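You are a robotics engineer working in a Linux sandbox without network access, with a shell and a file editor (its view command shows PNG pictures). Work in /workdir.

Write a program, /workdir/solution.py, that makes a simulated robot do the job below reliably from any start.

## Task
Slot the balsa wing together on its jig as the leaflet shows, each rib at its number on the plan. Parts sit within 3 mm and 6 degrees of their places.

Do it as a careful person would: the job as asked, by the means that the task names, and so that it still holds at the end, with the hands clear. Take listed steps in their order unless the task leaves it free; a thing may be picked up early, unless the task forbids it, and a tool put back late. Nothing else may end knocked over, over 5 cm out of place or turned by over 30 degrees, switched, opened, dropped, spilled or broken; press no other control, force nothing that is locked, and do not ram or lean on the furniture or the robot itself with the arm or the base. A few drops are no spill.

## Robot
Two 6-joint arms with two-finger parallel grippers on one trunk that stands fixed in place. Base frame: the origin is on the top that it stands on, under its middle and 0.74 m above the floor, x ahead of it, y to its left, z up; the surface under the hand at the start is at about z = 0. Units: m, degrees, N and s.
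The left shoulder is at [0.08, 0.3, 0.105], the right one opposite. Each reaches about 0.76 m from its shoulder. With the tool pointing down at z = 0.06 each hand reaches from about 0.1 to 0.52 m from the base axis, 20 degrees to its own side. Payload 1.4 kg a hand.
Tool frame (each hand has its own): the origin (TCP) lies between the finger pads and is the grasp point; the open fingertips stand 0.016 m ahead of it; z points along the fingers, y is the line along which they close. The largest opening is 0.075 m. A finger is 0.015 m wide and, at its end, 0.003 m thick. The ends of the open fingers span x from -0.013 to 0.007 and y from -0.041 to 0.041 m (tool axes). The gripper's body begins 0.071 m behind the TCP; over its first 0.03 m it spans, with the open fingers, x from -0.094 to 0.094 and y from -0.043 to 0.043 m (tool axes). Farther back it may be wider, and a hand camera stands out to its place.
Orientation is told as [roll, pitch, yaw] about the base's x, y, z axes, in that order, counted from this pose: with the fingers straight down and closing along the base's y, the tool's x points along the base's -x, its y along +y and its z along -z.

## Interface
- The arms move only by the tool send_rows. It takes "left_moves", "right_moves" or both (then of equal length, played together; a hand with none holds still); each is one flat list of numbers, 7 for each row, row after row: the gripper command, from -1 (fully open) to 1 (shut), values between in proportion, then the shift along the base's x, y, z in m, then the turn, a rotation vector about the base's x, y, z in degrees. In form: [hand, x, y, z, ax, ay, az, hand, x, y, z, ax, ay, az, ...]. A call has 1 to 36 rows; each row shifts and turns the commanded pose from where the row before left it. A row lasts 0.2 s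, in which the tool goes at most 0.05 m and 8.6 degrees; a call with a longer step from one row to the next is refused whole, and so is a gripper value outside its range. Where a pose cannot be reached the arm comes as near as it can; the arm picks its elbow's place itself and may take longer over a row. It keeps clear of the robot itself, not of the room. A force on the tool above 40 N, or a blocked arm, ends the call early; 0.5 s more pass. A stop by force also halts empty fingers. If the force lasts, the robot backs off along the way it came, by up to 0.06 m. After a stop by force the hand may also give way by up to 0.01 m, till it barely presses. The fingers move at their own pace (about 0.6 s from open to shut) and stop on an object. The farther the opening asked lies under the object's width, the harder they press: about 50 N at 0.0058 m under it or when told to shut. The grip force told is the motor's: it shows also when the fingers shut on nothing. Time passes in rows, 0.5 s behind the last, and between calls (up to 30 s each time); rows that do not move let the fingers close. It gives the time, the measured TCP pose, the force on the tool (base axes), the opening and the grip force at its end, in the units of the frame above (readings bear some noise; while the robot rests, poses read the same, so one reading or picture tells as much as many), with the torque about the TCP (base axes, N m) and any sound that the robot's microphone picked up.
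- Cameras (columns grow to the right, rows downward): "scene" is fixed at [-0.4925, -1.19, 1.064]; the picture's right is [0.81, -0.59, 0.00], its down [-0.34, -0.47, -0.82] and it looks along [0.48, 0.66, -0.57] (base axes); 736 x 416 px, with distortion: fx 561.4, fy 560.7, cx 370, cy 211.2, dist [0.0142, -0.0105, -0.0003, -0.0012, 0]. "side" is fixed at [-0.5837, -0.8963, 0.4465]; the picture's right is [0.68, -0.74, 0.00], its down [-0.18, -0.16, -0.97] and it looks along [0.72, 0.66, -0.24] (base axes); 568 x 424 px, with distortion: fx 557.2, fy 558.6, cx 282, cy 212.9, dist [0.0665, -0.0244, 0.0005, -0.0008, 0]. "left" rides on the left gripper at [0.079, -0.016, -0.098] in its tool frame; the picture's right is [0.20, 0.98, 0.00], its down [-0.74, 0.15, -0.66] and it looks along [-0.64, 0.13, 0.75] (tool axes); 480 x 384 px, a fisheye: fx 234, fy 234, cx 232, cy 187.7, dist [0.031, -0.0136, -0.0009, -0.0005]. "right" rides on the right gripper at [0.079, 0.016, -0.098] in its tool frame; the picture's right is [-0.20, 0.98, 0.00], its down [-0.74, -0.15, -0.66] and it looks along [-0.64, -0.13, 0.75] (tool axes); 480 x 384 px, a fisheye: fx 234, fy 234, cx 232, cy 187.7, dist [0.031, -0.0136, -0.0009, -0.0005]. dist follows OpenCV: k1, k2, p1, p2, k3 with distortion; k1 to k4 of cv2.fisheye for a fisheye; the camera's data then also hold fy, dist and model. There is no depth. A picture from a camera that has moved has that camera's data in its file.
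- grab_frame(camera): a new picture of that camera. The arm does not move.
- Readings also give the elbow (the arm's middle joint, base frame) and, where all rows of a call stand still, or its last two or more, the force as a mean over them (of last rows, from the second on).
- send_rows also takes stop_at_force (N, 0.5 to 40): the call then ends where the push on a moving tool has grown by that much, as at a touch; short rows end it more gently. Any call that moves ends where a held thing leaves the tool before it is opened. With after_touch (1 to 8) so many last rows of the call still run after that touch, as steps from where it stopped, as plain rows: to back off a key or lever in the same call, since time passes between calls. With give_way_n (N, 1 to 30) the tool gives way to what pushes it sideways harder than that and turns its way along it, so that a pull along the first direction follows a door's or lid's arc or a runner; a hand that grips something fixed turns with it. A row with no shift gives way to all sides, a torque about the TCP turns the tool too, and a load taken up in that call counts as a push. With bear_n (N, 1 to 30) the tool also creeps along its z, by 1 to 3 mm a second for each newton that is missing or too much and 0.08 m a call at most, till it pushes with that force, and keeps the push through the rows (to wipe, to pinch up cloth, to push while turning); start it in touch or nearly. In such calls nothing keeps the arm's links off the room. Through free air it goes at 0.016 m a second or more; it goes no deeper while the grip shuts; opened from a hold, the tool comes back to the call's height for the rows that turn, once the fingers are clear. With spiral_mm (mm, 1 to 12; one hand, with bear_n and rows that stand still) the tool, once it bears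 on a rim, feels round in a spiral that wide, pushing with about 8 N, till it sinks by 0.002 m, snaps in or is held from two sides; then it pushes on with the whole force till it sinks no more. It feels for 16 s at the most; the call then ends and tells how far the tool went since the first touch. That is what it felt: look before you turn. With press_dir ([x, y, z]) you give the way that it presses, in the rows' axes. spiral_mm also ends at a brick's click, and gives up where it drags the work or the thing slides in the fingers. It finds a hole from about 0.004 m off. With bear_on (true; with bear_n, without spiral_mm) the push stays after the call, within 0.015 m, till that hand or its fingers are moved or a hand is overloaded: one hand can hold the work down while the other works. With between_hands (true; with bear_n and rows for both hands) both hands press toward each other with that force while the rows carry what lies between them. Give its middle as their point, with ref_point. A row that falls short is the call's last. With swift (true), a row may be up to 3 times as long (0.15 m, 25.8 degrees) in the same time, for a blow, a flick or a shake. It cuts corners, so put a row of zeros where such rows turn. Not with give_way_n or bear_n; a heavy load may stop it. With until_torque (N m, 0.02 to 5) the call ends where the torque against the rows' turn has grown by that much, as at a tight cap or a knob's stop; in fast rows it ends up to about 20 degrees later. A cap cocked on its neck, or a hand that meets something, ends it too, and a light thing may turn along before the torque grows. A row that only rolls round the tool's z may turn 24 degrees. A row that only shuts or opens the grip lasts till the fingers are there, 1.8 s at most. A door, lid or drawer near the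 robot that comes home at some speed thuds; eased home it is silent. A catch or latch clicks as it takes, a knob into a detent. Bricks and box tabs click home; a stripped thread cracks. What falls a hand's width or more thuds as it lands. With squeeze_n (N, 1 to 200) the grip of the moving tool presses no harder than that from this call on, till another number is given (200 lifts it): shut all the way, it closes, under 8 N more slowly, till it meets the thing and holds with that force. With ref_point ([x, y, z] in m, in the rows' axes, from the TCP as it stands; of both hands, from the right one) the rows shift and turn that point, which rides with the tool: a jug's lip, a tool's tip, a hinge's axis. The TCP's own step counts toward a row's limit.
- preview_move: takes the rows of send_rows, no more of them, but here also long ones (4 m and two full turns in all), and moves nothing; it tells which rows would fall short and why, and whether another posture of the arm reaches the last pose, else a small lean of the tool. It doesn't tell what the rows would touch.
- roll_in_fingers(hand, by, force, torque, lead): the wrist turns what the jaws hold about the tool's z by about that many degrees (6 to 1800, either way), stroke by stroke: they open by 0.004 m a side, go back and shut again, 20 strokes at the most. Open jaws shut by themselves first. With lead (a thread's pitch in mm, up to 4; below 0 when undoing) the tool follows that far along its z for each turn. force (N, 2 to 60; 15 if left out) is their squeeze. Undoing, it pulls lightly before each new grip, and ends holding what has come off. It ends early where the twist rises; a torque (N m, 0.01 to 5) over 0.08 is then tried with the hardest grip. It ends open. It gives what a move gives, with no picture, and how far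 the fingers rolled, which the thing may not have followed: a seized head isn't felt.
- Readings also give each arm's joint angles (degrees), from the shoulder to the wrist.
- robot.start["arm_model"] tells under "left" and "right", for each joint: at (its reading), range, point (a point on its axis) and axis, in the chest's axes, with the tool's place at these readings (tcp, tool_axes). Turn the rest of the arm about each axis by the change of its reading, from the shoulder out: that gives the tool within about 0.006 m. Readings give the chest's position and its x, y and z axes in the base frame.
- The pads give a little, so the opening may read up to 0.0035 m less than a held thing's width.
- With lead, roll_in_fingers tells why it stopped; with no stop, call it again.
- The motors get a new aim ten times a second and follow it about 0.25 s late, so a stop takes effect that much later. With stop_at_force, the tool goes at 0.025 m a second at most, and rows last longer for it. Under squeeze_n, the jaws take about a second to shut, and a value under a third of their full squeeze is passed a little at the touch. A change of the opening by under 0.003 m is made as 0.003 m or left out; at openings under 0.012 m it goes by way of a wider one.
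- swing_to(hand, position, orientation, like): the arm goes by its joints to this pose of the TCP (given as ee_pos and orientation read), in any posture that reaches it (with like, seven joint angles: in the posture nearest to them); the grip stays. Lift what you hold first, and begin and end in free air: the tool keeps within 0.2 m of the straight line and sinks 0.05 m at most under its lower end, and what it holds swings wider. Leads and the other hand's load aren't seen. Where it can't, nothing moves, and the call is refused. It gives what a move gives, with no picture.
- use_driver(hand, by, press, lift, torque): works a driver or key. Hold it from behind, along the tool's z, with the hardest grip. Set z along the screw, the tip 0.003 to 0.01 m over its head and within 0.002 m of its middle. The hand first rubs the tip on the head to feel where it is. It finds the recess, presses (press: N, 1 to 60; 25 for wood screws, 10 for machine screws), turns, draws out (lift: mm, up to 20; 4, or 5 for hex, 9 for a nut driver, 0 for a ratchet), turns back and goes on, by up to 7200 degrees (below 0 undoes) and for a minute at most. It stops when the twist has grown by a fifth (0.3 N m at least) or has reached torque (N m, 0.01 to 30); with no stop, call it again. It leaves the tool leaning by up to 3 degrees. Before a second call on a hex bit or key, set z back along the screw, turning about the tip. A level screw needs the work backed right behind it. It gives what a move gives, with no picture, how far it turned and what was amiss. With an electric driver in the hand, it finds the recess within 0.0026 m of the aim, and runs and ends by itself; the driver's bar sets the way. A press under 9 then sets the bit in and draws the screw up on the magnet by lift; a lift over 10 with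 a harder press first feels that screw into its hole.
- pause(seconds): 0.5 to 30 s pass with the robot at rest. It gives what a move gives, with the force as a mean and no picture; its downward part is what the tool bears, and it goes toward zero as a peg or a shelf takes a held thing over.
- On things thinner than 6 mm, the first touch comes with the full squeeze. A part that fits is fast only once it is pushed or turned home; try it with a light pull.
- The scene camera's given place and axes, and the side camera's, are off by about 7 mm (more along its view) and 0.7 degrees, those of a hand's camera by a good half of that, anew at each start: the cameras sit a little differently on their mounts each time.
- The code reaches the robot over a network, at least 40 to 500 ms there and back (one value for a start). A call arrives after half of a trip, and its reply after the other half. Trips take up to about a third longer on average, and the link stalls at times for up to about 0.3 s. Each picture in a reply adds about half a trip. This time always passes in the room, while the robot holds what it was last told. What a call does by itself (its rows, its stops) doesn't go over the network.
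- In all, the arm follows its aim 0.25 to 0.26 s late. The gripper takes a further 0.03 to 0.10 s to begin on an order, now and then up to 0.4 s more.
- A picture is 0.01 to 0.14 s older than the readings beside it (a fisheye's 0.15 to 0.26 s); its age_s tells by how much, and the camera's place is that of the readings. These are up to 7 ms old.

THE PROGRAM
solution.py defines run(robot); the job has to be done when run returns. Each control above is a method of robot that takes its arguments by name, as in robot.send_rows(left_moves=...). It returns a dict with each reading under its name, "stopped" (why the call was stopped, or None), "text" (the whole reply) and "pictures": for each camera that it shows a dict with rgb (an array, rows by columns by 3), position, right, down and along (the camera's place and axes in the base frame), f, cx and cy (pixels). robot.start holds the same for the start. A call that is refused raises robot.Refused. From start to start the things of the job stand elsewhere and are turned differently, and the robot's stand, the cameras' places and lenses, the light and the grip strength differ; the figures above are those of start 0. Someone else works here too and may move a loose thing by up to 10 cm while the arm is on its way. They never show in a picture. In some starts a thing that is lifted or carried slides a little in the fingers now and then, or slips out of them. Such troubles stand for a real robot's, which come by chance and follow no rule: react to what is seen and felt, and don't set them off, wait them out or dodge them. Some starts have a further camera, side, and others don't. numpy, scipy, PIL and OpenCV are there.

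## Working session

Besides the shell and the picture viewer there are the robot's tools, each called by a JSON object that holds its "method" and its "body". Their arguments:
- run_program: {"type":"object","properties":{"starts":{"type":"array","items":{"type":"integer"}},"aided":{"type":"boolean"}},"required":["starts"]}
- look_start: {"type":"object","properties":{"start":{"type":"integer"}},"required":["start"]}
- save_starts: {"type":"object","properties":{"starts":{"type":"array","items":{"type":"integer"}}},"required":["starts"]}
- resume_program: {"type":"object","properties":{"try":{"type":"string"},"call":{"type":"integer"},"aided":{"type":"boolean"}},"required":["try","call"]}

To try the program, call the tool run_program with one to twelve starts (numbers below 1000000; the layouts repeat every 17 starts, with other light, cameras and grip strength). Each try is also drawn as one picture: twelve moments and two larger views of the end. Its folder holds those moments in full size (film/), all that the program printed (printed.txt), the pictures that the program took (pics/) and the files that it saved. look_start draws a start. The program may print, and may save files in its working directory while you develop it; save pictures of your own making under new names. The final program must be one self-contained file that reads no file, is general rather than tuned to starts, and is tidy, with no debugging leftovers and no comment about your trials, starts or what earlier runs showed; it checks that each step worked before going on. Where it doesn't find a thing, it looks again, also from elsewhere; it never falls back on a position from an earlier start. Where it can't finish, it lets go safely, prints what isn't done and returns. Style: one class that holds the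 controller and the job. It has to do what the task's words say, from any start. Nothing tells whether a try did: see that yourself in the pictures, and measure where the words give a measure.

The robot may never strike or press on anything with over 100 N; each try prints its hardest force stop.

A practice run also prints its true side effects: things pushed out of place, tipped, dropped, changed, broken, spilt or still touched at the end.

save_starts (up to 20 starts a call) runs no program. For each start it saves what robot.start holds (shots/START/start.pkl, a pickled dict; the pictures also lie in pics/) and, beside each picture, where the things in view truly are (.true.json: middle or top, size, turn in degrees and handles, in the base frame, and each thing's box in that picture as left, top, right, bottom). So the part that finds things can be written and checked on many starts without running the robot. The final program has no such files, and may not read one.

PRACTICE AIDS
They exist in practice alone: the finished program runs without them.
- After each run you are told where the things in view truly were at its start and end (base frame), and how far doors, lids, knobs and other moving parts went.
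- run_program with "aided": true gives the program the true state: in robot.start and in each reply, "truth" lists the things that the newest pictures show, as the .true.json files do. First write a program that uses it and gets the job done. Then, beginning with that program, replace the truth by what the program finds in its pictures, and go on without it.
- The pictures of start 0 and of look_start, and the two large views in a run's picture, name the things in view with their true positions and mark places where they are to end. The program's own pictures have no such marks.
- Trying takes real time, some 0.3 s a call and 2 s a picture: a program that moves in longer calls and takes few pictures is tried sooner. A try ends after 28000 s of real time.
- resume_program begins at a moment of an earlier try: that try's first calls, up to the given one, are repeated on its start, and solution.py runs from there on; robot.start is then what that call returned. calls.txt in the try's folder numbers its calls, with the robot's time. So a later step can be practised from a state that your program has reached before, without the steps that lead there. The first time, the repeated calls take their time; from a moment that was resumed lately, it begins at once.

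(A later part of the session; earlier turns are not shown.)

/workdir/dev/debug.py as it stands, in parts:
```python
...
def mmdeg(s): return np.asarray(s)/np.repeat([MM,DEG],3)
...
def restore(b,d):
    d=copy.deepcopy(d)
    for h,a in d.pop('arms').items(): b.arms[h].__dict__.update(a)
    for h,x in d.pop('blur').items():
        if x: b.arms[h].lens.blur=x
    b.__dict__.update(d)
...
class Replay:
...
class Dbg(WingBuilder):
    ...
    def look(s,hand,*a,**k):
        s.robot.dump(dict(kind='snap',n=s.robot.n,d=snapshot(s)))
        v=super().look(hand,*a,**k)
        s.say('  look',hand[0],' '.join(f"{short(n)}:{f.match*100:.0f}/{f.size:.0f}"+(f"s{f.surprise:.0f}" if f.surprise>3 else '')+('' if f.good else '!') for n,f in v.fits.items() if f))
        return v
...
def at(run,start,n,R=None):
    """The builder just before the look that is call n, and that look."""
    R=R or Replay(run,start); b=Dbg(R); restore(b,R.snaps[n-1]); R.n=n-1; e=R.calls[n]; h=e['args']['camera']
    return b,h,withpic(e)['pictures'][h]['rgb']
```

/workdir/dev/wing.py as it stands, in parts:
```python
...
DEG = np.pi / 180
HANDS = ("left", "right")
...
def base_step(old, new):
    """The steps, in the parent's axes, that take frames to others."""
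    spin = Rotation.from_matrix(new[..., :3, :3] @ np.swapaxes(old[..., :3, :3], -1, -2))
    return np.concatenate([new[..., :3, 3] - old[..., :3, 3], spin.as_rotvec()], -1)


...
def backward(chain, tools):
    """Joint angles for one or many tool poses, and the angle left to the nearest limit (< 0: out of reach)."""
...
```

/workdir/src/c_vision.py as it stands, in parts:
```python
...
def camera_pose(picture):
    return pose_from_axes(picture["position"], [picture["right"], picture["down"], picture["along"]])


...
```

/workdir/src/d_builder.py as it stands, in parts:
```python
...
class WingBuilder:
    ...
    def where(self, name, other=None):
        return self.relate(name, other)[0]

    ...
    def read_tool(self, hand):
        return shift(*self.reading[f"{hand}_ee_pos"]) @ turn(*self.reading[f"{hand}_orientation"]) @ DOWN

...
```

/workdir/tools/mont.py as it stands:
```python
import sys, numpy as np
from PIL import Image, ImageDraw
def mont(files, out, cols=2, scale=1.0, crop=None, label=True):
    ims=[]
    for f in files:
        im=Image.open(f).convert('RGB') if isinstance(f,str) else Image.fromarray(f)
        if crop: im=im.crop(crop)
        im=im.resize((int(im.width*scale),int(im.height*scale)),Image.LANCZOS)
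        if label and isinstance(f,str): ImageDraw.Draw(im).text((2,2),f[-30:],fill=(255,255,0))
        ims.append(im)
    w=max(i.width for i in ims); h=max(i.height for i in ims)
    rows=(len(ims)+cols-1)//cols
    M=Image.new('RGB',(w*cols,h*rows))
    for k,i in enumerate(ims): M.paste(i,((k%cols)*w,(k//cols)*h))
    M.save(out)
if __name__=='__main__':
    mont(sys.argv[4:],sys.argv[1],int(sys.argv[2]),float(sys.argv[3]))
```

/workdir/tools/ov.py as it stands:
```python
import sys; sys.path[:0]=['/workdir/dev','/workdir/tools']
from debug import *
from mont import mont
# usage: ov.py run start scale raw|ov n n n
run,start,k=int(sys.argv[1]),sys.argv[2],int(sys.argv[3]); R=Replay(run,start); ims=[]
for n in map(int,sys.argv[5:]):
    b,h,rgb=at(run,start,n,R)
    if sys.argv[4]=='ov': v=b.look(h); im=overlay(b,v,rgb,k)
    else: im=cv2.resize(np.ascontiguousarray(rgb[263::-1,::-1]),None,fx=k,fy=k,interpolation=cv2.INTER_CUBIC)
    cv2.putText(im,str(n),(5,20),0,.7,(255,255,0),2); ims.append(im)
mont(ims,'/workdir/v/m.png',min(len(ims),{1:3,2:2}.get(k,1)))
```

View /workdir/v/m.png

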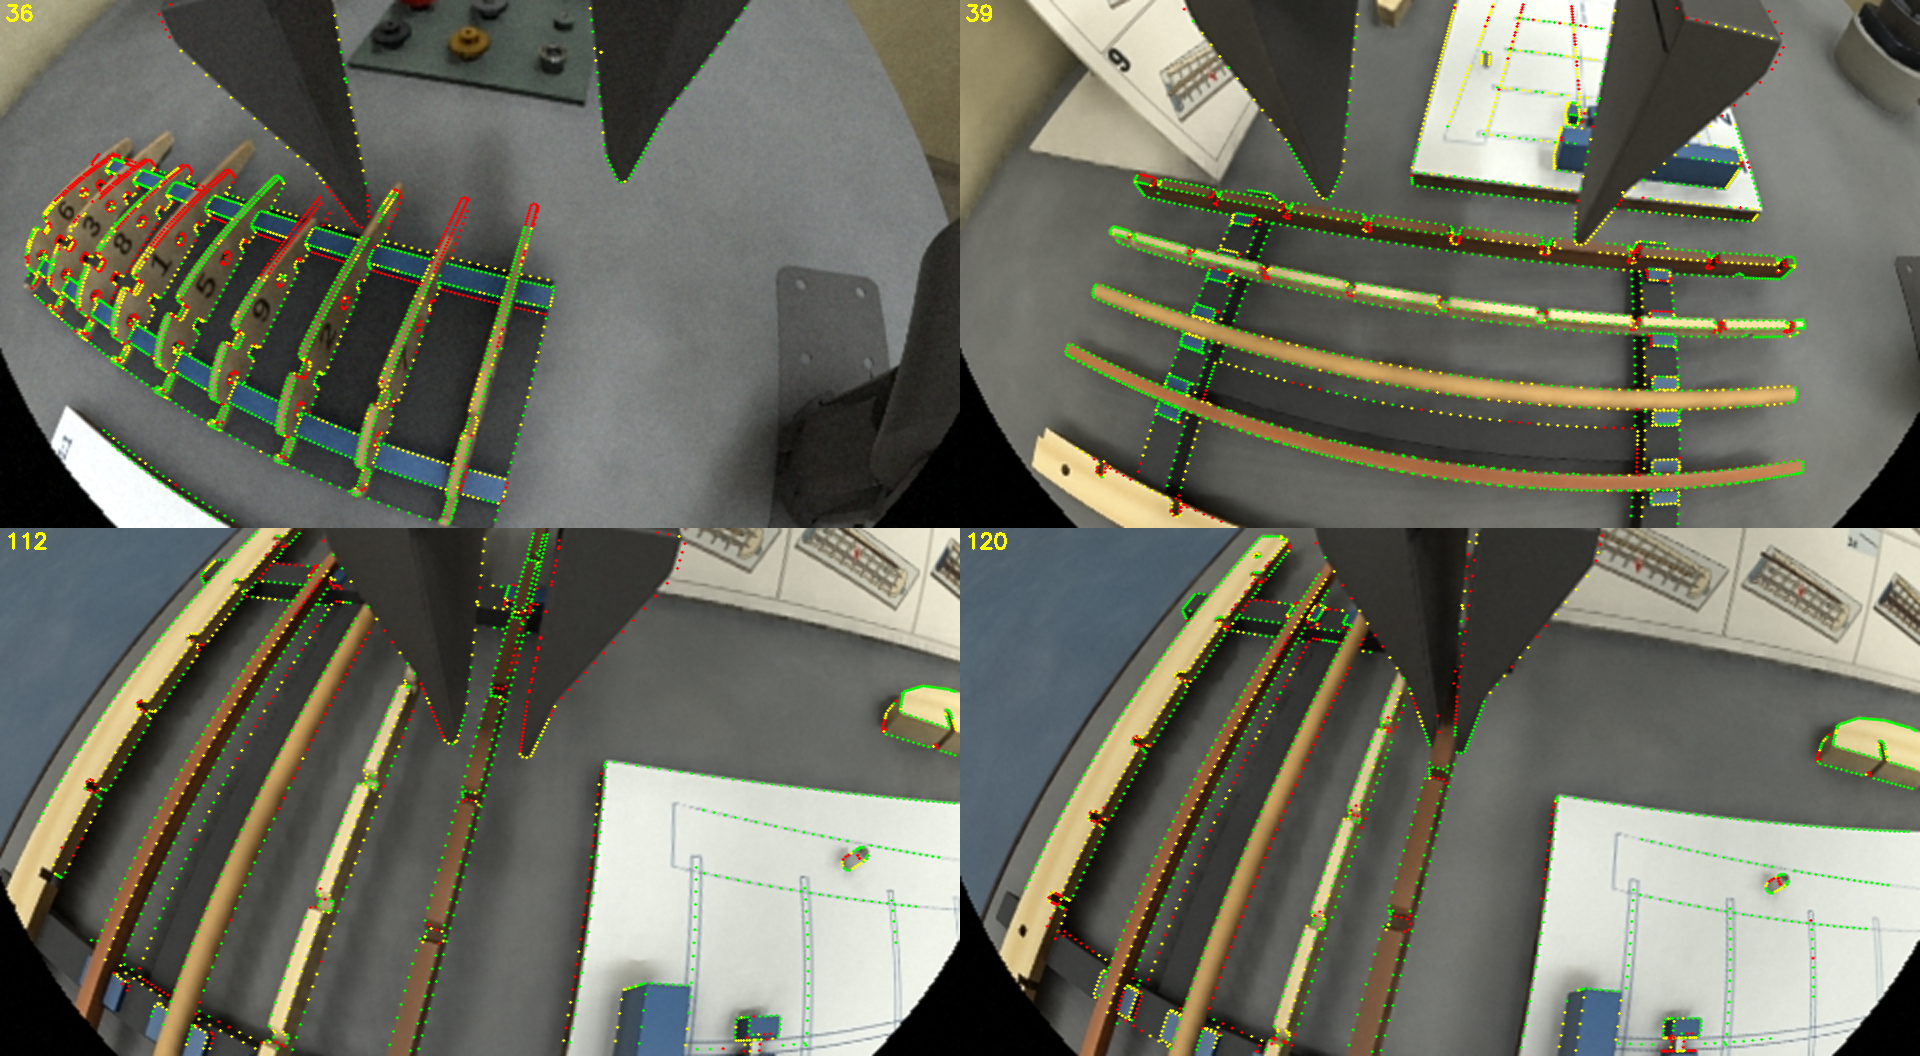

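```bash
cd /workdir && python tools/ov.py 10 12 2 ov 131 133 224 242
```

```text
[131]   look l ji:80/100 masp:76/75 tibl:1/111!
[133]   look l ji:79/96 masp:68/76 tibl:1/105!
[224]   look r ji:71/181 masp:63/76 tibl:0/102!
[242]   look r ri:71/90 ji:69/187 masp:66/142 tibl:1/98!
```

View /workdir/v/m.png

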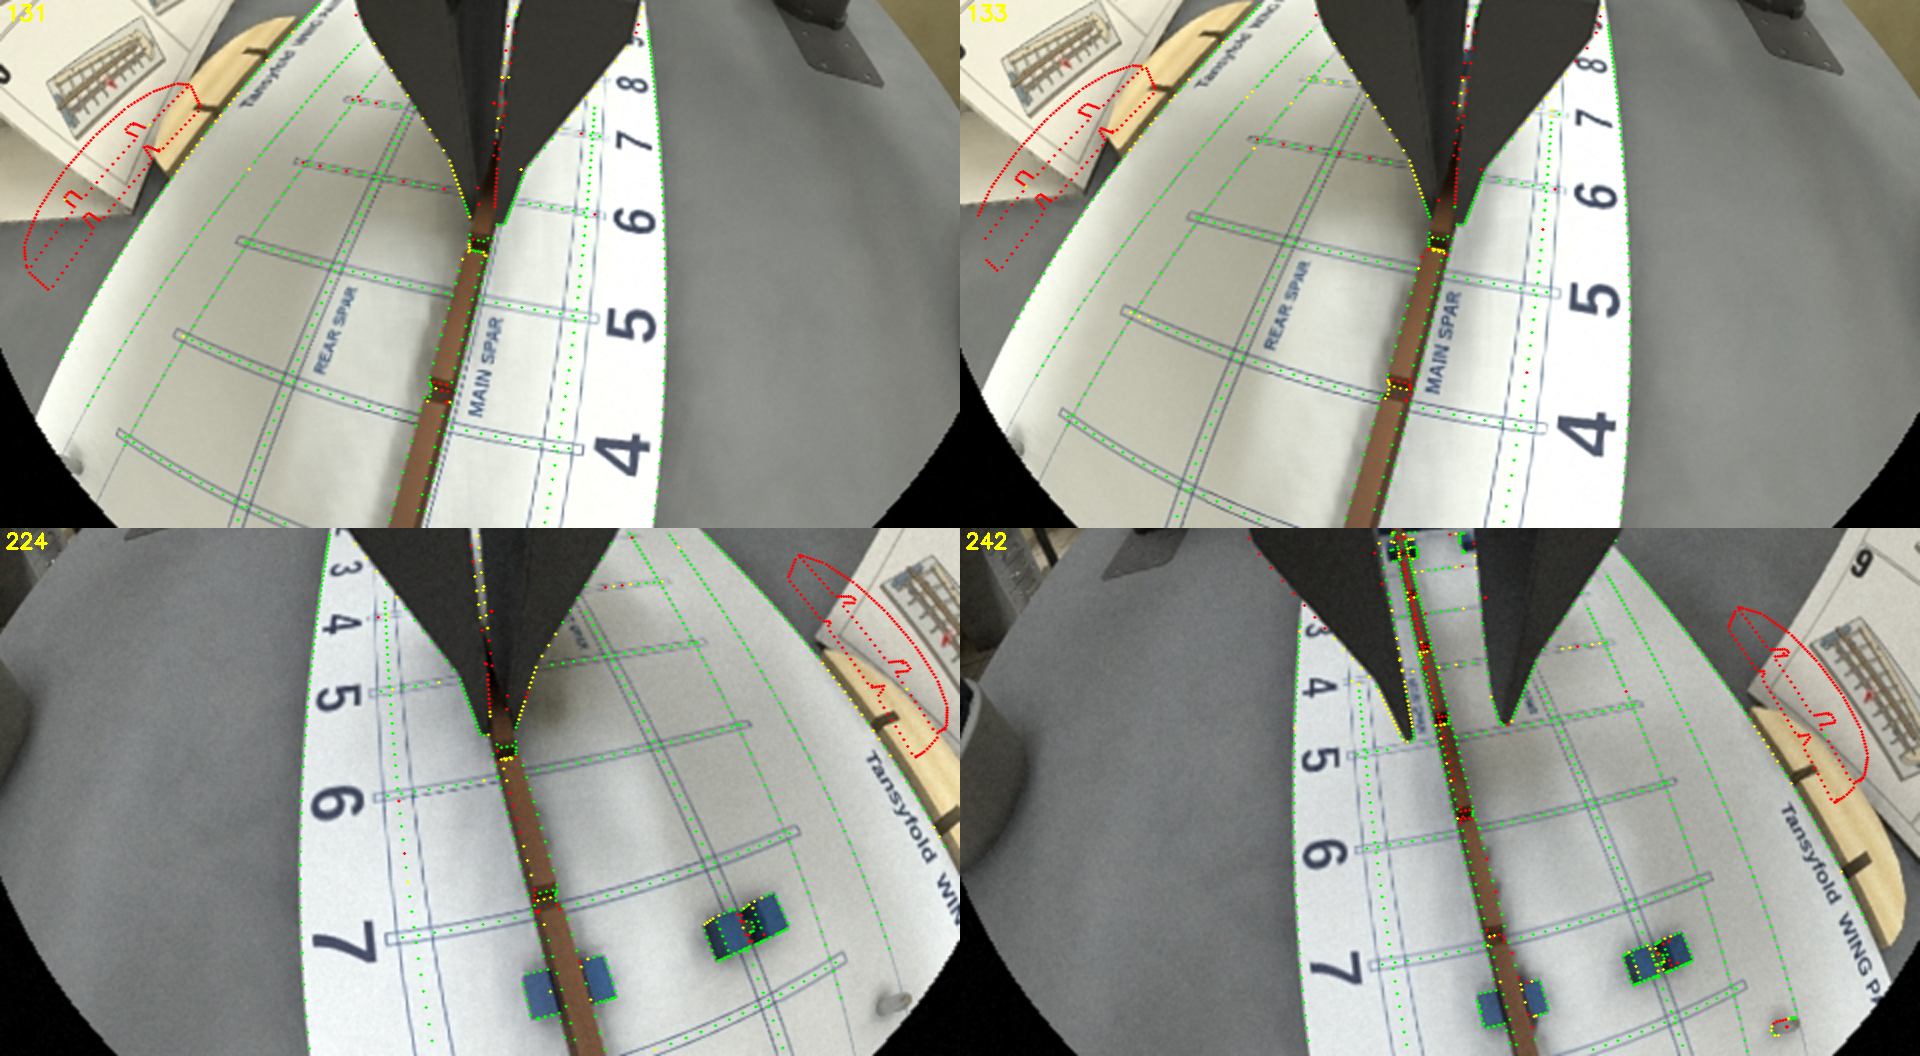

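```bash
cd /workdir && cat > tools/t8.py <<'E'
import sys; sys.path[:0]=['/workdir/dev','/workdir/tools']
from debug import *
run,start,a,z=int(sys.argv[1]),sys.argv[2],int(sys.argv[3]),int(sys.argv[4])
R=Replay(run,start); b=Dbg(R); b.out=open('/dev/null','w')
ns=sorted(R.snaps)
for n in ns:
    if not a<=n<=z or n+1 not in R.calls: continue
    restore(b,R.snaps[n]); R.n=n; h=R.calls[n+1]['args']['camera']; arm=b.arms[h]
    rd=b.read_tool(h); w0=b.where(h); b.look(h); w1=b.where(h)
    jc=backward(arm.chain,arm.command)[0]
    print(n,h[0],len(R.calls[n]['args'][h+'_moves'])//7,'read-cmd',mmdeg(base_step(arm.command,rd))[:3],'dq',(arm.joints-jc)/DEG,'seen-read',mmdeg(base_step(w0,w1))[:3],'slack',arm.slack/DEG,'F',b.reading[h+'_contact_force'])
E
python tools/t8.py 10 12 121 240
```

```text
121 l 15 read-cmd [-0.94 -4.08 -2.49] dq [ 0.43 -0.15  0.76 -1.32  0.04  0.76] seen-read [-0.68  0.08 -0.36] slack [ 0.04  0.02 -0.01 -0.07  0.08  0.08] F [-2.7, 4.6, -1.2]
124 l 17 read-cmd [-1.98 -1.38 -2.65] dq [ 0.31  0.04  0.61 -0.54 -0.09  0.15] seen-read [ 0.29  1.12 -0.82] slack [-0.08  0.07 -0.   -0.02  0.06 -0.03] F [0.7, -3.2, 0.0]
126 l 17 read-cmd [-1.27 -1.15 -2.87] dq [ 0.22  0.11  0.51 -0.48 -0.17  0.16] seen-read [-0.47  0.96 -0.44] slack [-0.06  0.03  0.02  0.    0.02 -0.  ] F [-0.7, 2.0, -1.1]
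128 l 17 read-cmd [-0.57 -2.01 -1.58] dq [ 0.09  0.11  0.22 -0.41 -0.25  0.13] seen-read [-0.84  0.55 -0.63] slack [ 0.07  0.03  0.02 -0.02  0.03  0.01] F [-1.7, 2.0, -1.8]
130 l 17 read-cmd [-1.19 -2.25 -2.25] dq [ 0.18  0.18  0.33 -0.54 -0.29  0.24] seen-read [-0.48  0.85 -0.35] slack [ 0.   -0.02  0.02  0.02  0.05 -0.  ] F [-2.0, 3.2, -1.0]
132 l 23 read-cmd [-2.31 -0.79  2.74] dq [ 0.28 -0.53  0.24  0.18 -0.17  0.36] seen-read [-1.18  0.31  0.74] slack [ 0.1  -0.1  -0.03  0.09  0.06 -0.03] F [-0.7, -0.1, 8.2]
135 l 17 read-cmd [-1.22 -2.36 -2.11] dq [ 0.27  0.16  0.22 -0.42 -0.2   0.27] seen-read [-0.34  1.11 -0.4 ] slack [-0.07  0.03  0.04 -0.02  0.04 -0.  ] F [-0.6, 0.4, -0.2]
137 l 23 read-cmd [-2.5  -0.63  3.17] dq [ 0.31 -0.65  0.36  0.1  -0.11  0.42] seen-read [-0.86  0.32  0.7 ] slack [ 0.05 -0.11 -0.05  0.09  0.02 -0.02] F [1.4, -1.8, 11.7]
140 l 17 read-cmd [-2.84 -1.48 -2.81] dq [ 0.36 -0.01  0.7  -0.58 -0.24  0.15] seen-read [-0.04  1.44 -0.75] slack [-0.09  0.04  0.05  0.01  0.03 -0.03] F [-0.3, 0.9, -0.6]
142 l 17 read-cmd [-2.12 -2.14 -1.46] dq [ 0.28 -0.05  0.52 -0.66 -0.31  0.36] seen-read [-0.67  0.76 -0.51] slack [ 0.01 -0.03  0.04  0.05  0.02 -0.  ] F [-2.1, 2.8, 0.0]
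144 l 17 read-cmd [-1.86 -2.16 -2.2 ] dq [ 0.33  0.05  0.52 -0.61 -0.19  0.44] seen-read [-1.11  0.65 -0.23] slack [ 0.03 -0.03  0.01  0.04  0.02 -0.03] F [-1.8, 3.8, -0.5]
146 l 23 read-cmd [-3.58 -0.87  3.48] dq [ 0.4  -0.7   0.34  0.22 -0.2   0.53] seen-read [-0.21  0.64  0.84] slack [-0.03 -0.12 -0.06  0.07  0.04  0.02] F [1.0, -2.7, 11.9]
149 l 17 read-cmd [-3.15 -1.   -3.05] dq [ 0.38  0.05  0.75 -0.5  -0.16  0.41] seen-read [-0.42  1.39 -1.17] slack [-0.07  0.08  0.03  0.02  0.01 -0.  ] F [3.1, -3.7, 0.3]
151 l 17 read-cmd [-1.92 -1.06 -2.75] dq [ 0.28  0.    0.59 -0.43 -0.12  0.16] seen-read [-0.57  1.1  -0.37] slack [-0.04  0.05  0.04 -0.02  0.02 -0.  ] F [0.5, 0.0, 0.6]
153 l 17 read-cmd [-1.49 -2.18 -1.42] dq [ 0.32 -0.09  0.48 -0.56 -0.15  0.18] seen-read [-0.86  0.77 -0.18] slack [ 0.01 -0.    0.01  0.02  0.05 -0.02] F [-1.9, 2.9, -1.2]
155 l 17 read-cmd [-1.52 -2.7  -1.3 ] dq [ 0.34  0.01  0.28 -0.54 -0.22  0.23] seen-read [-0.25  1.05 -0.4 ] slack [-0.09  0.    0.06 -0.    0.03 -0.03] F [-1.3, 2.3, -0.8]
157 l 17 read-cmd [-1.46 -3.29 -2.03] dq [ 0.34  0.11  0.28 -0.68 -0.14  0.34] seen-read [-0.46  0.94 -0.19] slack [-0.01 -0.    0.04  0.01  0.03  0.01] F [-0.7, -0.6, 1.0]
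159 l 17 read-cmd [-1.33 -3.16 -1.71] dq [ 0.29  0.15  0.25 -0.56 -0.28  0.23] seen-read [-0.04  1.35 -0.53] slack [-0.11  0.01  0.    0.01  0.03 -0.01] F [-2.3, 2.7, -2.0]
161 l 23 read-cmd [-2.17 -0.97  3.85] dq [ 0.19 -0.78  0.32  0.04 -0.4   0.28] seen-read [-1.16 -0.23  1.1 ] slack [ 0.11 -0.15 -0.04  0.08  0.   -0.02] F [1.4, -1.9, 13.5]
164 l 17 read-cmd [-1.39 -2.46 -2.21] dq [ 0.33 -0.05  0.63 -0.89 -0.15  0.16] seen-read [-0.73  0.65 -0.34] slack [-0.01 -0.01  0.03  0.02  0.   -0.03] F [-3.4, 2.5, -0.7]
166 l 17 read-cmd [-1.77 -1.67 -2.44] dq [ 0.24 -0.04  0.74 -0.75 -0.19  0.18] seen-read [-0.57  0.76 -1.05] slack [ 0.03  0.08 -0.01 -0.01  0.03  0.01] F [-0.1, -1.3, -0.8]
168 l 17 read-cmd [-1.43 -1.86 -3.  ] dq [ 0.26  0.    0.67 -0.74 -0.19  0.19] seen-read [-0.77  0.91 -0.46] slack [-0.02  0.05  0.02 -0.   -0.01 -0.01] F [1.5, -2.0, -0.4]
170 l 23 read-cmd [-2.27 -0.38  2.61] dq [ 0.22 -0.56  0.25  0.21 -0.17  0.32] seen-read [-1.05 -0.08  1.12] slack [ 0.12 -0.14 -0.02  0.04  0.01  0.  ] F [-2.3, 2.9, 10.0]
174 l 3 read-cmd [-0.5  -2.78 -5.01] dq [ 0.18  0.36  0.58 -1.   -0.21  0.19] seen-read [-0.89  0.71 -1.47] slack [ 0.03  0.13  0.12 -0.08 -0.01 -0.03] F [-0.4, -0.6, -1.8]
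177 r 19 read-cmd [-1.08 -1.93 -1.17] dq [ 0.15 -1.33  2.11 -1.41  0.42  0.96] seen-read [-0.05 -0.34  0.21] slack [-0.03  0.   -0.06 -0.15  0.11 -0.07] F [-2.3, -3.4, -2.0]
180 r 17 read-cmd [-2.16 -1.6  -1.82] dq [ 0.07 -1.03  1.88 -0.95 -0.12  0.2 ] seen-read [-0.25 -0.89  0.01] slack [-0.01  0.06 -0.09 -0.08  0.02 -0.16] F [-0.6, -1.7, -0.3]
182 r 17 read-cmd [-1.5  -2.02 -1.23] dq [ 0.02 -1.07  1.8  -0.89 -0.07  0.07] seen-read [-0.94 -1.2   0.14] slack [ 0.01  0.01 -0.03 -0.01  0.02 -0.11] F [0.5, 1.0, 1.3]
184 r 16 read-cmd [-2.63 -2.72  0.05] dq [ 0.18 -1.1   1.66 -0.37  0.09  0.14] seen-read [-0.7  -1.47  0.01] slack [-0.05  0.03 -0.05 -0.03  0.   -0.11] F [-1.9, -2.1, -0.2]
188 r 4 read-cmd [-2.08 -2.34 -4.07] dq [ 0.11 -1.27  2.71 -1.57 -0.06 -0.05] seen-read [-0.5  -1.41 -0.65] slack [-0.06  0.12  0.01 -0.13  0.05 -0.1 ] F [0.5, 0.4, -1.9]
190 r 4 read-cmd [-4.07 -3.13 -2.94] dq [ 0.12 -0.75  1.7  -0.31 -0.55 -0.11] seen-read [-1.47 -2.41 -0.2 ] slack [-0.11  0.    0.07  0.18 -0.14 -0.1 ] F [2.9, 3.2, 0.6]
193 r 17 read-cmd [-2.94 -2.38 -2.13] dq [ 0.14 -0.95  1.79 -0.79 -0.15  0.2 ] seen-read [-1.48 -1.71  0.16] slack [ 0.03 -0.03  0.04  0.09 -0.03 -0.06] F [0.1, -0.1, 0.2]
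195 r 17 read-cmd [-1.65 -1.68 -1.24] dq [ 0.05 -0.98  1.64 -0.87 -0.05  0.33] seen-read [-2.24 -1.22  0.12] slack [ 0.19 -0.02  0.01  0.09 -0.01 -0.03] F [-0.2, -0.7, 1.5]
197 r 17 read-cmd [-2.69 -2.04 -2.22] dq [ 0.19 -0.88  1.69 -0.79 -0.03  0.32] seen-read [-1.27 -1.66  0.24] slack [ 0.   -0.01  0.02  0.08 -0.02 -0.04] F [0.4, -0.2, 0.2]
199 r 17 read-cmd [-1.71 -1.51 -2.1 ] dq [ 0.16 -0.89  1.69 -0.94  0.09  0.25] seen-read [-2.   -1.49  0.34] slack [ 0.12 -0.02  0.    0.09 -0.01 -0.03] F [0.3, 0.6, 0.8]
201 r 23 read-cmd [-2.24 -3.47  2.54] dq [ 0.1  -1.16  1.1   0.32  0.17  0.21] seen-read [-1.38 -1.58  1.12] slack [ 0.07 -0.11 -0.1   0.21  0.07 -0.02] F [0.8, 2.3, 12.6]
204 r 17 read-cmd [-1.31 -0.99 -1.98] dq [ 0.1  -0.63  1.33 -0.71 -0.05  0.12] seen-read [-1.23 -1.49 -0.01] slack [ 0.01  0.01 -0.    0.02 -0.02 -0.04] F [-1.7, -1.1, -0.9]
206 r 17 read-cmd [-1.61 -1.51 -2.12] dq [ 0.07 -0.74  1.52 -0.81  0.03  0.24] seen-read [-1.32 -1.53 -0.02] slack [ 0.07  0.01 -0.    0.05 -0.01 -0.03] F [0.8, 0.8, -0.2]
208 r 23 read-cmd [-1.43 -3.71  2.42] dq [ 0.06 -1.21  1.12  0.19  0.29  0.22] seen-read [-1.46 -1.46  1.06] slack [ 0.07 -0.11 -0.02  0.14  0.07 -0.04] F [-1.1, -2.5, 8.7]
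211 r 17 read-cmd [-2.75 -1.45 -3.35] dq [ 0.25 -0.53  1.53 -0.69 -0.01  0.34] seen-read [-1.13 -2.19 -0.47] slack [-0.08  0.06  0.02  0.05 -0.06 -0.05] F [1.9, 3.4, 0.9]
213 r 17 read-cmd [-1.27 -0.7  -2.73] dq [ 0.1  -0.62  1.46 -0.94 -0.08  0.23] seen-read [-1.68 -1.83 -0.03] slack [ 0.04 -0.02  0.04  0.06 -0.03 -0.03] F [-1.9, -1.2, -1.1]
215 r 17 read-cmd [-2.51 -2.68 -3.13] dq [ 0.09 -0.71  1.66 -0.69  0.    0.21] seen-read [-0.95 -1.96  0.13] slack [-0.04  0.01  0.03  0.09 -0.03 -0.03] F [1.8, 2.2, -0.2]
217 r 17 read-cmd [-2.86 -0.85 -2.53] dq [ 0.29 -0.82  1.68 -0.93 -0.09  0.34] seen-read [-1.21 -1.9   0.01] slack [-0.02  0.    0.02  0.05 -0.02 -0.03] F [0.5, 0.5, 0.2]
219 r 17 read-cmd [-2.14 -0.91 -1.92] dq [ 0.28 -0.76  1.47 -0.83  0.06  0.39] seen-read [-0.93 -1.18  0.2 ] slack [-0.04 -0.   -0.02 -0.   -0.01 -0.03] F [-1.4, -3.2, -0.8]
221 r 17 read-cmd [-1.57 -1.61 -1.85] dq [ 0.11 -0.81  1.57 -0.84  0.    0.25] seen-read [-1.54 -1.54 -0.16] slack [ 0.03  0.01  0.01  0.05 -0.02 -0.04] F [1.5, 2.9, 0.2]
223 r 23 read-cmd [-2.09 -2.02 -0.81] dq [ 0.16 -0.79  1.36 -0.48  0.04  0.32] seen-read [-1.23 -1.5   0.46] slack [-0.02 -0.09 -0.02  0.1  -0.02 -0.02] F [-2.0, -4.2, 2.0]
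226 r 17 read-cmd [-1.53  0.48 -2.4 ] dq [ 0.3  -0.42  1.2  -0.86  0.05  0.42] seen-read [-1.46 -1.65 -0.03] slack [ 0.01 -0.03 -0.    0.06 -0.01 -0.01] F [-2.6, -2.3, -1.2]
228 r 17 read-cmd [-1.36 -0.19 -3.07] dq [ 0.16 -0.39  1.21 -0.78  0.04  0.38] seen-read [-1.81 -1.49 -0.09] slack [ 0.11  0.03  0.02  0.03 -0.02  0.  ] F [0.7, 1.7, 1.1]
230 r 23 read-cmd [-2.11 -2.67  1.62] dq [ 0.19 -1.06  1.05  0.14  0.2   0.35] seen-read [-0.68 -1.92  1.35] slack [-0.09 -0.14 -0.03  0.12  0.08 -0.04] F [-2.2, -3.2, 10.9]
233 r 17 read-cmd [-0.95  0.34 -3.05] dq [ 0.17 -0.21  1.01 -0.73  0.04  0.38] seen-read [-1.4  -1.45 -0.15] slack [ 0.06  0.02  0.01  0.01  0.01 -0.  ] F [0.3, -0.9, 0.6]
235 r 17 read-cmd [-1.67  0.04 -3.59] dq [ 0.21 -0.34  1.3  -0.95  0.    0.31] seen-read [-0.82 -1.74 -0.14] slack [-0.03  0.01  0.02  0.02 -0.   -0.  ] F [1.0, 0.6, 0.6]
237 r 23 read-cmd [-1.87 -0.23 -1.96] dq [ 0.21 -0.52  1.2  -0.72 -0.04  0.27] seen-read [-0.7  -1.95  0.31] slack [-0.08 -0.06 -0.    0.07 -0.03 -0.03] F [-2.1, -3.6, 3.8]
```

```bash
cd /workdir && cat > tools/t9.py <<'E'
import sys; sys.path[:0]=['/workdir/dev','/workdir/tools']
from debug import *
for run,start in ((10,12),(9,'*'),(8,'*')):
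  R=Replay(run,start); b=Dbg(R)
  for hand in HANDS:
    T=[];C=[]
    for n,e in R.calls.items():
        if e['kind']=='grab_frame' and e['args']['camera']==hand and R.calls.get(n-1,{}).get('kind')=='send_rows':
            b.reading=R.calls[n-1]['r']; T.append(b.read_tool(hand)); C.append(camera_pose(e['r']['pictures'][hand])); last=e
    T=np.array(T);C=np.array(C)
    A=np.concatenate([T[:,:3,:3],np.broadcast_to(np.eye(3),(len(T),3,3))],2).reshape(-1,6); y=(C[:,:3,3]-T[:,:3,3]).ravel()
    x=np.linalg.lstsq(A[:,:5],y,rcond=None)[0]
    print(run,hand,len(T),x*1e3,'res',(A[:,:5]@x-y).reshape(-1,3).std(0)*1e3,'start mount',b.arms[hand].mount[:3,3]*1e3)
    rot=np.array([mmdeg(base_step(t@b.arms[hand].mount,c))[3:] for t,c in zip(T,C)]); print('   rot',rot.mean(0),rot.std(0))
print({k:v for k,v in last['r'].items() if k!='pictures'}); print(last['r']['pictures'])
print(R.calls[last['n']-1]['r']['text'])
E
python tools/t9.py
```

```text
10 left 51 [ 78.52 -16.31 -98.43   0.47   0.82] res [0.16 0.16 0.2 ] start mount [ 78.54 -15.4  -98.75]
   rot [-0.05  0.09  0.03] [0.05 0.04 0.03]
10 right 100 [ 78.59  16.27 -98.25   0.25  -1.46] res [0.15 0.19 0.17] start mount [ 78.52  15.01 -98.22]
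   rot [0.06 0.1  0.01] [0.04 0.03 0.03]
9 left 8 [ 78.82 -16.34 -98.17   0.61  -0.43] res [0.17 0.22 0.13] start mount [ 78.35 -16.67 -98.41]
   rot [ 0.07 -0.01  0.  ] [0.12 0.06 0.06]
9 right 8 [ 78.72  16.29 -98.17  -0.81   0.19] res [0.13 0.11 0.16] start mount [ 79.48  16.62 -98.22]
   rot [-0.05 -0.12  0.05] [0.03 0.09 0.04]
8 left 8 [ 78.75 -16.25 -98.43  -0.45  -0.83] res [0.14 0.16 0.18] start mount [ 79.19 -16.99 -98.58]
   rot [0.01 0.04 0.03] [0.04 0.1  0.04]
8 right 8 [ 78.62  16.41 -98.17   0.23   1.37] res [0.15 0.18 0.24] start mount [ 78.64  17.97 -98.27]
   rot [ 0.01 -0.02  0.03] [0.06 0.04 0.05]
{'stopped': None, 'text': 'taken', 'taken': '', 'truth': [{'name': 'number one rib', 'centre': [0.388, -0.229, 0.018], 'size': [0.003, 0.143, 0.024], 'yaw': 180.0, 'tilt': 0, 'foot_top_z': [0.006, 0.03]}, {'name': 'number two rib', 'centre': [0.289, -0.226, 0.018], 'size': [0.003, 0.138, 0.024], 'yaw': -180.0, 'tilt': 0, 'foot_top_z': [0.006, 0.03]}, {'name': 'number three rib', 'centre': [0.454, -0.224, 0.018], 'size': [0.003, 0.134, 0.024], 'yaw': 180.0, 'tilt': 0, 'foot_top_z': [0.006, 0.03]}, {'name': 'number four rib', 'centre': [0.223, -0.222, 0.018], 'size': [0.003, 0.13, 0.024], 'yaw': -180.0, 'tilt': 0, 'foot_top_z': [0.006, 0.03]}, {'name': 'number five rib', 'centre': [0.355, -0.22, 0.018], 'size': [0.003, 0.125, 0.024], 'yaw': -180.0, 'tilt': 0, 'foot_top_z': [0.006, 0.03]}, {'name': 'number six rib', 'centre': [0.487, -0.217, 0.018], 'size': [0.003, 0.12, 0.024], 'yaw': -180.0, 'tilt': 0, 'foot_top_z': [0.006, 0.03]}, {'name': 'number seven rib', 'centre': [0.256, -0.215, 0.018], 'size': [0.003, 0.116, 0.024], 'yaw': -180.0, 'tilt': 0, 'foot_top_z': [0.006, 0.03]}, {'name': 'number eight rib', 'centre': [0.421, -0.213, 0.018], 'size': [0.003, 0.112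, 0.024], 'yaw': -180.0, 'tilt': 0, 'foot_top_z': [0.006, 0.03]}, {'name': 'number nine rib', 'centre': [0.322, -0.211, 0.018], 'size': [0.003, 0.107, 0.024], 'yaw': -180.0, 'tilt': 0, 'foot_top_z': [0.006, 0.03]}, {'name': 'main spar', 'centre': [0.292, 0.214, 0.019], 'size': [0.343, 0.005, 0.014], 'yaw': 13.0, 'tilt': 0, 'foot_top_z': [0.012, 0.026]}, {'name': 'rear spar', 'centre': [0.381, 0.354, 0.018], 'size': [0.343, 0.004, 0.011], 'yaw': 0.0, 'tilt': 0, 'foot_top_z': [0.012, 0.023]}, {'name': 'trailing edge strip', 'centre': [0.38, 0.472, 0.016], 'size': [0.33, 0.059, 0.007], 'yaw': 6.0, 'tilt': 0, 'foot_top_z': [0.012, 0.019]}, {'name': 'leading edge dowel', 'centre': [0.383, 0.386, 0.016], 'size': [0.33, 0.008, 0.008], 'yaw': 0.0, 'tilt': 0, 'foot_top_z': [0.012, 0.02]}, {'name': 'top spar', 'centre': [0.383, 0.42, 0.016], 'size': [0.33, 0.006, 0.008], 'yaw': 0.0, 'tilt': 0, 'foot_top_z': [0.012, 0.02]}, {'name': 'wing tip block', 'centre': [0.454, 0.011, 0.008], 'size': [0.031, 0.123, 0.016], 'yaw': 0.0, 'tilt': 0, 'foot_top_z': [0.0, 0.016]}, {'name': 'brass gear', 'centre': [0.288, -0.41, 0.019], 'size': [0.026, 0.026, 0.01], 'yaw': -90.0, 'tilt': 0, 'foot_top_z': [0.014, 0.024]}]}
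{'right': {'position': array([ 0.2 , -0.28,  0.24]), 'right': array([0.19, 0.98, 0.01]), 'down': array([ 0.68, -0.14,  0.71]), 'along': array([ 0.7 , -0.13, -0.7 ]), 'f': 234.0, 'cx': 232.0, 'cy': 187.7, 'fy': 234.0, 'dist': array([ 0.03, -0.01, -0.  , -0.  ]), 'model': 'fisheye', 'age_s': 0.183, 'rgb': None}}
time_s: 64.9
left_ee_pos: [0.2613, 0.3226, 0.1417]
left_orientation: [0.7, -0.9, 1.5]
left_contact_force: [1.3, 0.4, 0.5]
left_mean force: [0.42, 0.03, 0.01]
left_ft_torque: [-0.01, 0.04, 0.0]
left_finger_gap: 0.075
left_finger_force: 0.1
left_joint angles: [-5.1, -6.4, 0.0, 106.7, 78.7, 90.6, -3.6]
left_elbow: [0.0511, 0.2991, 0.3671]
right_ee_pos: [0.2874, -0.298, 0.1525]
right_orientation: [-0.4, -4.7, 0.7]
right_contact_force: [2.7, 0.2, 1.3]
right_mean force: [2.47, -0.08, 1.22]
right_ft_torque: [-0.01, -0.04, -0.01]
right_finger_gap: 0.075
right_finger_force: 0.1
right_joint angles: [0.8, -4.2, 0.0, 101.8, 77.7, 90.4, 0.1]
right_elbow: [0.061, -0.2999, 0.368]
right joints allow a turn about the tool's z of: [120.0, -120.0]
chest position: [0.0001, -0.0002, 0.1051]
chest axes: [[1.0, 0.0, 0.0], [0.0, 1.0, 0.0], [0.0, 0.0, 1.0]]
```

```bash
cd /workdir && tail -3 runs/010_start12/printed.txt; head -c 600 runs/010_start12/calls.txt; ls runs/010_start12; nproc; cat > tools/t10.py <<'E'
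import sys; sys.path[:0]=['/workdir/dev','/workdir/tools']
from debug import *
from mont import mont
R=Replay(10,12); ims=[]
for n,(u,v) in ((120,(370,135)),(224,(265,160)),(39,(300,122)),(242,(255,180))):
    b,h,rgb=at(10,12,n,R)
    im=np.ascontiguousarray(rgb[263::-1,::-1])
    u,v={120:(245,170),224:(265,160),39:(290,125),242:(255,180)}[n]
    c=im[v-55:v+55,u-35:u+35].astype(np.float32); c=(255*(c/255)**.7).astype(np.uint8)
    ims.append(cv2.resize(c,None,fx=6,fy=6,interpolation=cv2.INTER_CUBIC))
mont(ims,'/workdir/v/m.png',4)
E
python tools/t10.py
```

```text
    raise LookupError(f"the {name} doesn't go into its seat")
LookupError: the main spar doesn't go into its seat
calls 354 sim 790.6 cpu 131 wall 903
1 2.8 s send_rows
2 5.6 s send_rows
3 5.7 s grab_frame
4 11.2 s send_rows
5 11.3 s grab_frame
6 14.1 s send_rows
7 14.2 s grab_frame
8 16.9 s send_rows
9 17.0 s grab_frame
10 20.9 s send_rows
11 20.9 s grab_frame
12 24.4 s send_rows
13 24.5 s grab_frame
14 26.9 s send_rows
15 27.1 s grab_frame
16 30.5 s send_rows
17 30.6 s grab_frame
18 32.7 s send_rows
19 36.1 s send_rows
20 36.1 s grab_frame
21 41.7 s send_rows
22 41.8 s grab_frame
23 44.6 s send_rows
24 44.7 s grab_frame
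25 47.6 s send_rows
26 47.7 s grab_frame
27 51.4 s send_rows
28 51.4 s grab_frame
29 54.9 s send_rows
30 55.0 s grab_framcalls.txt
dbg.txt
film
film.png
log.pkl
pics
printed.txt
solution.py
2
```

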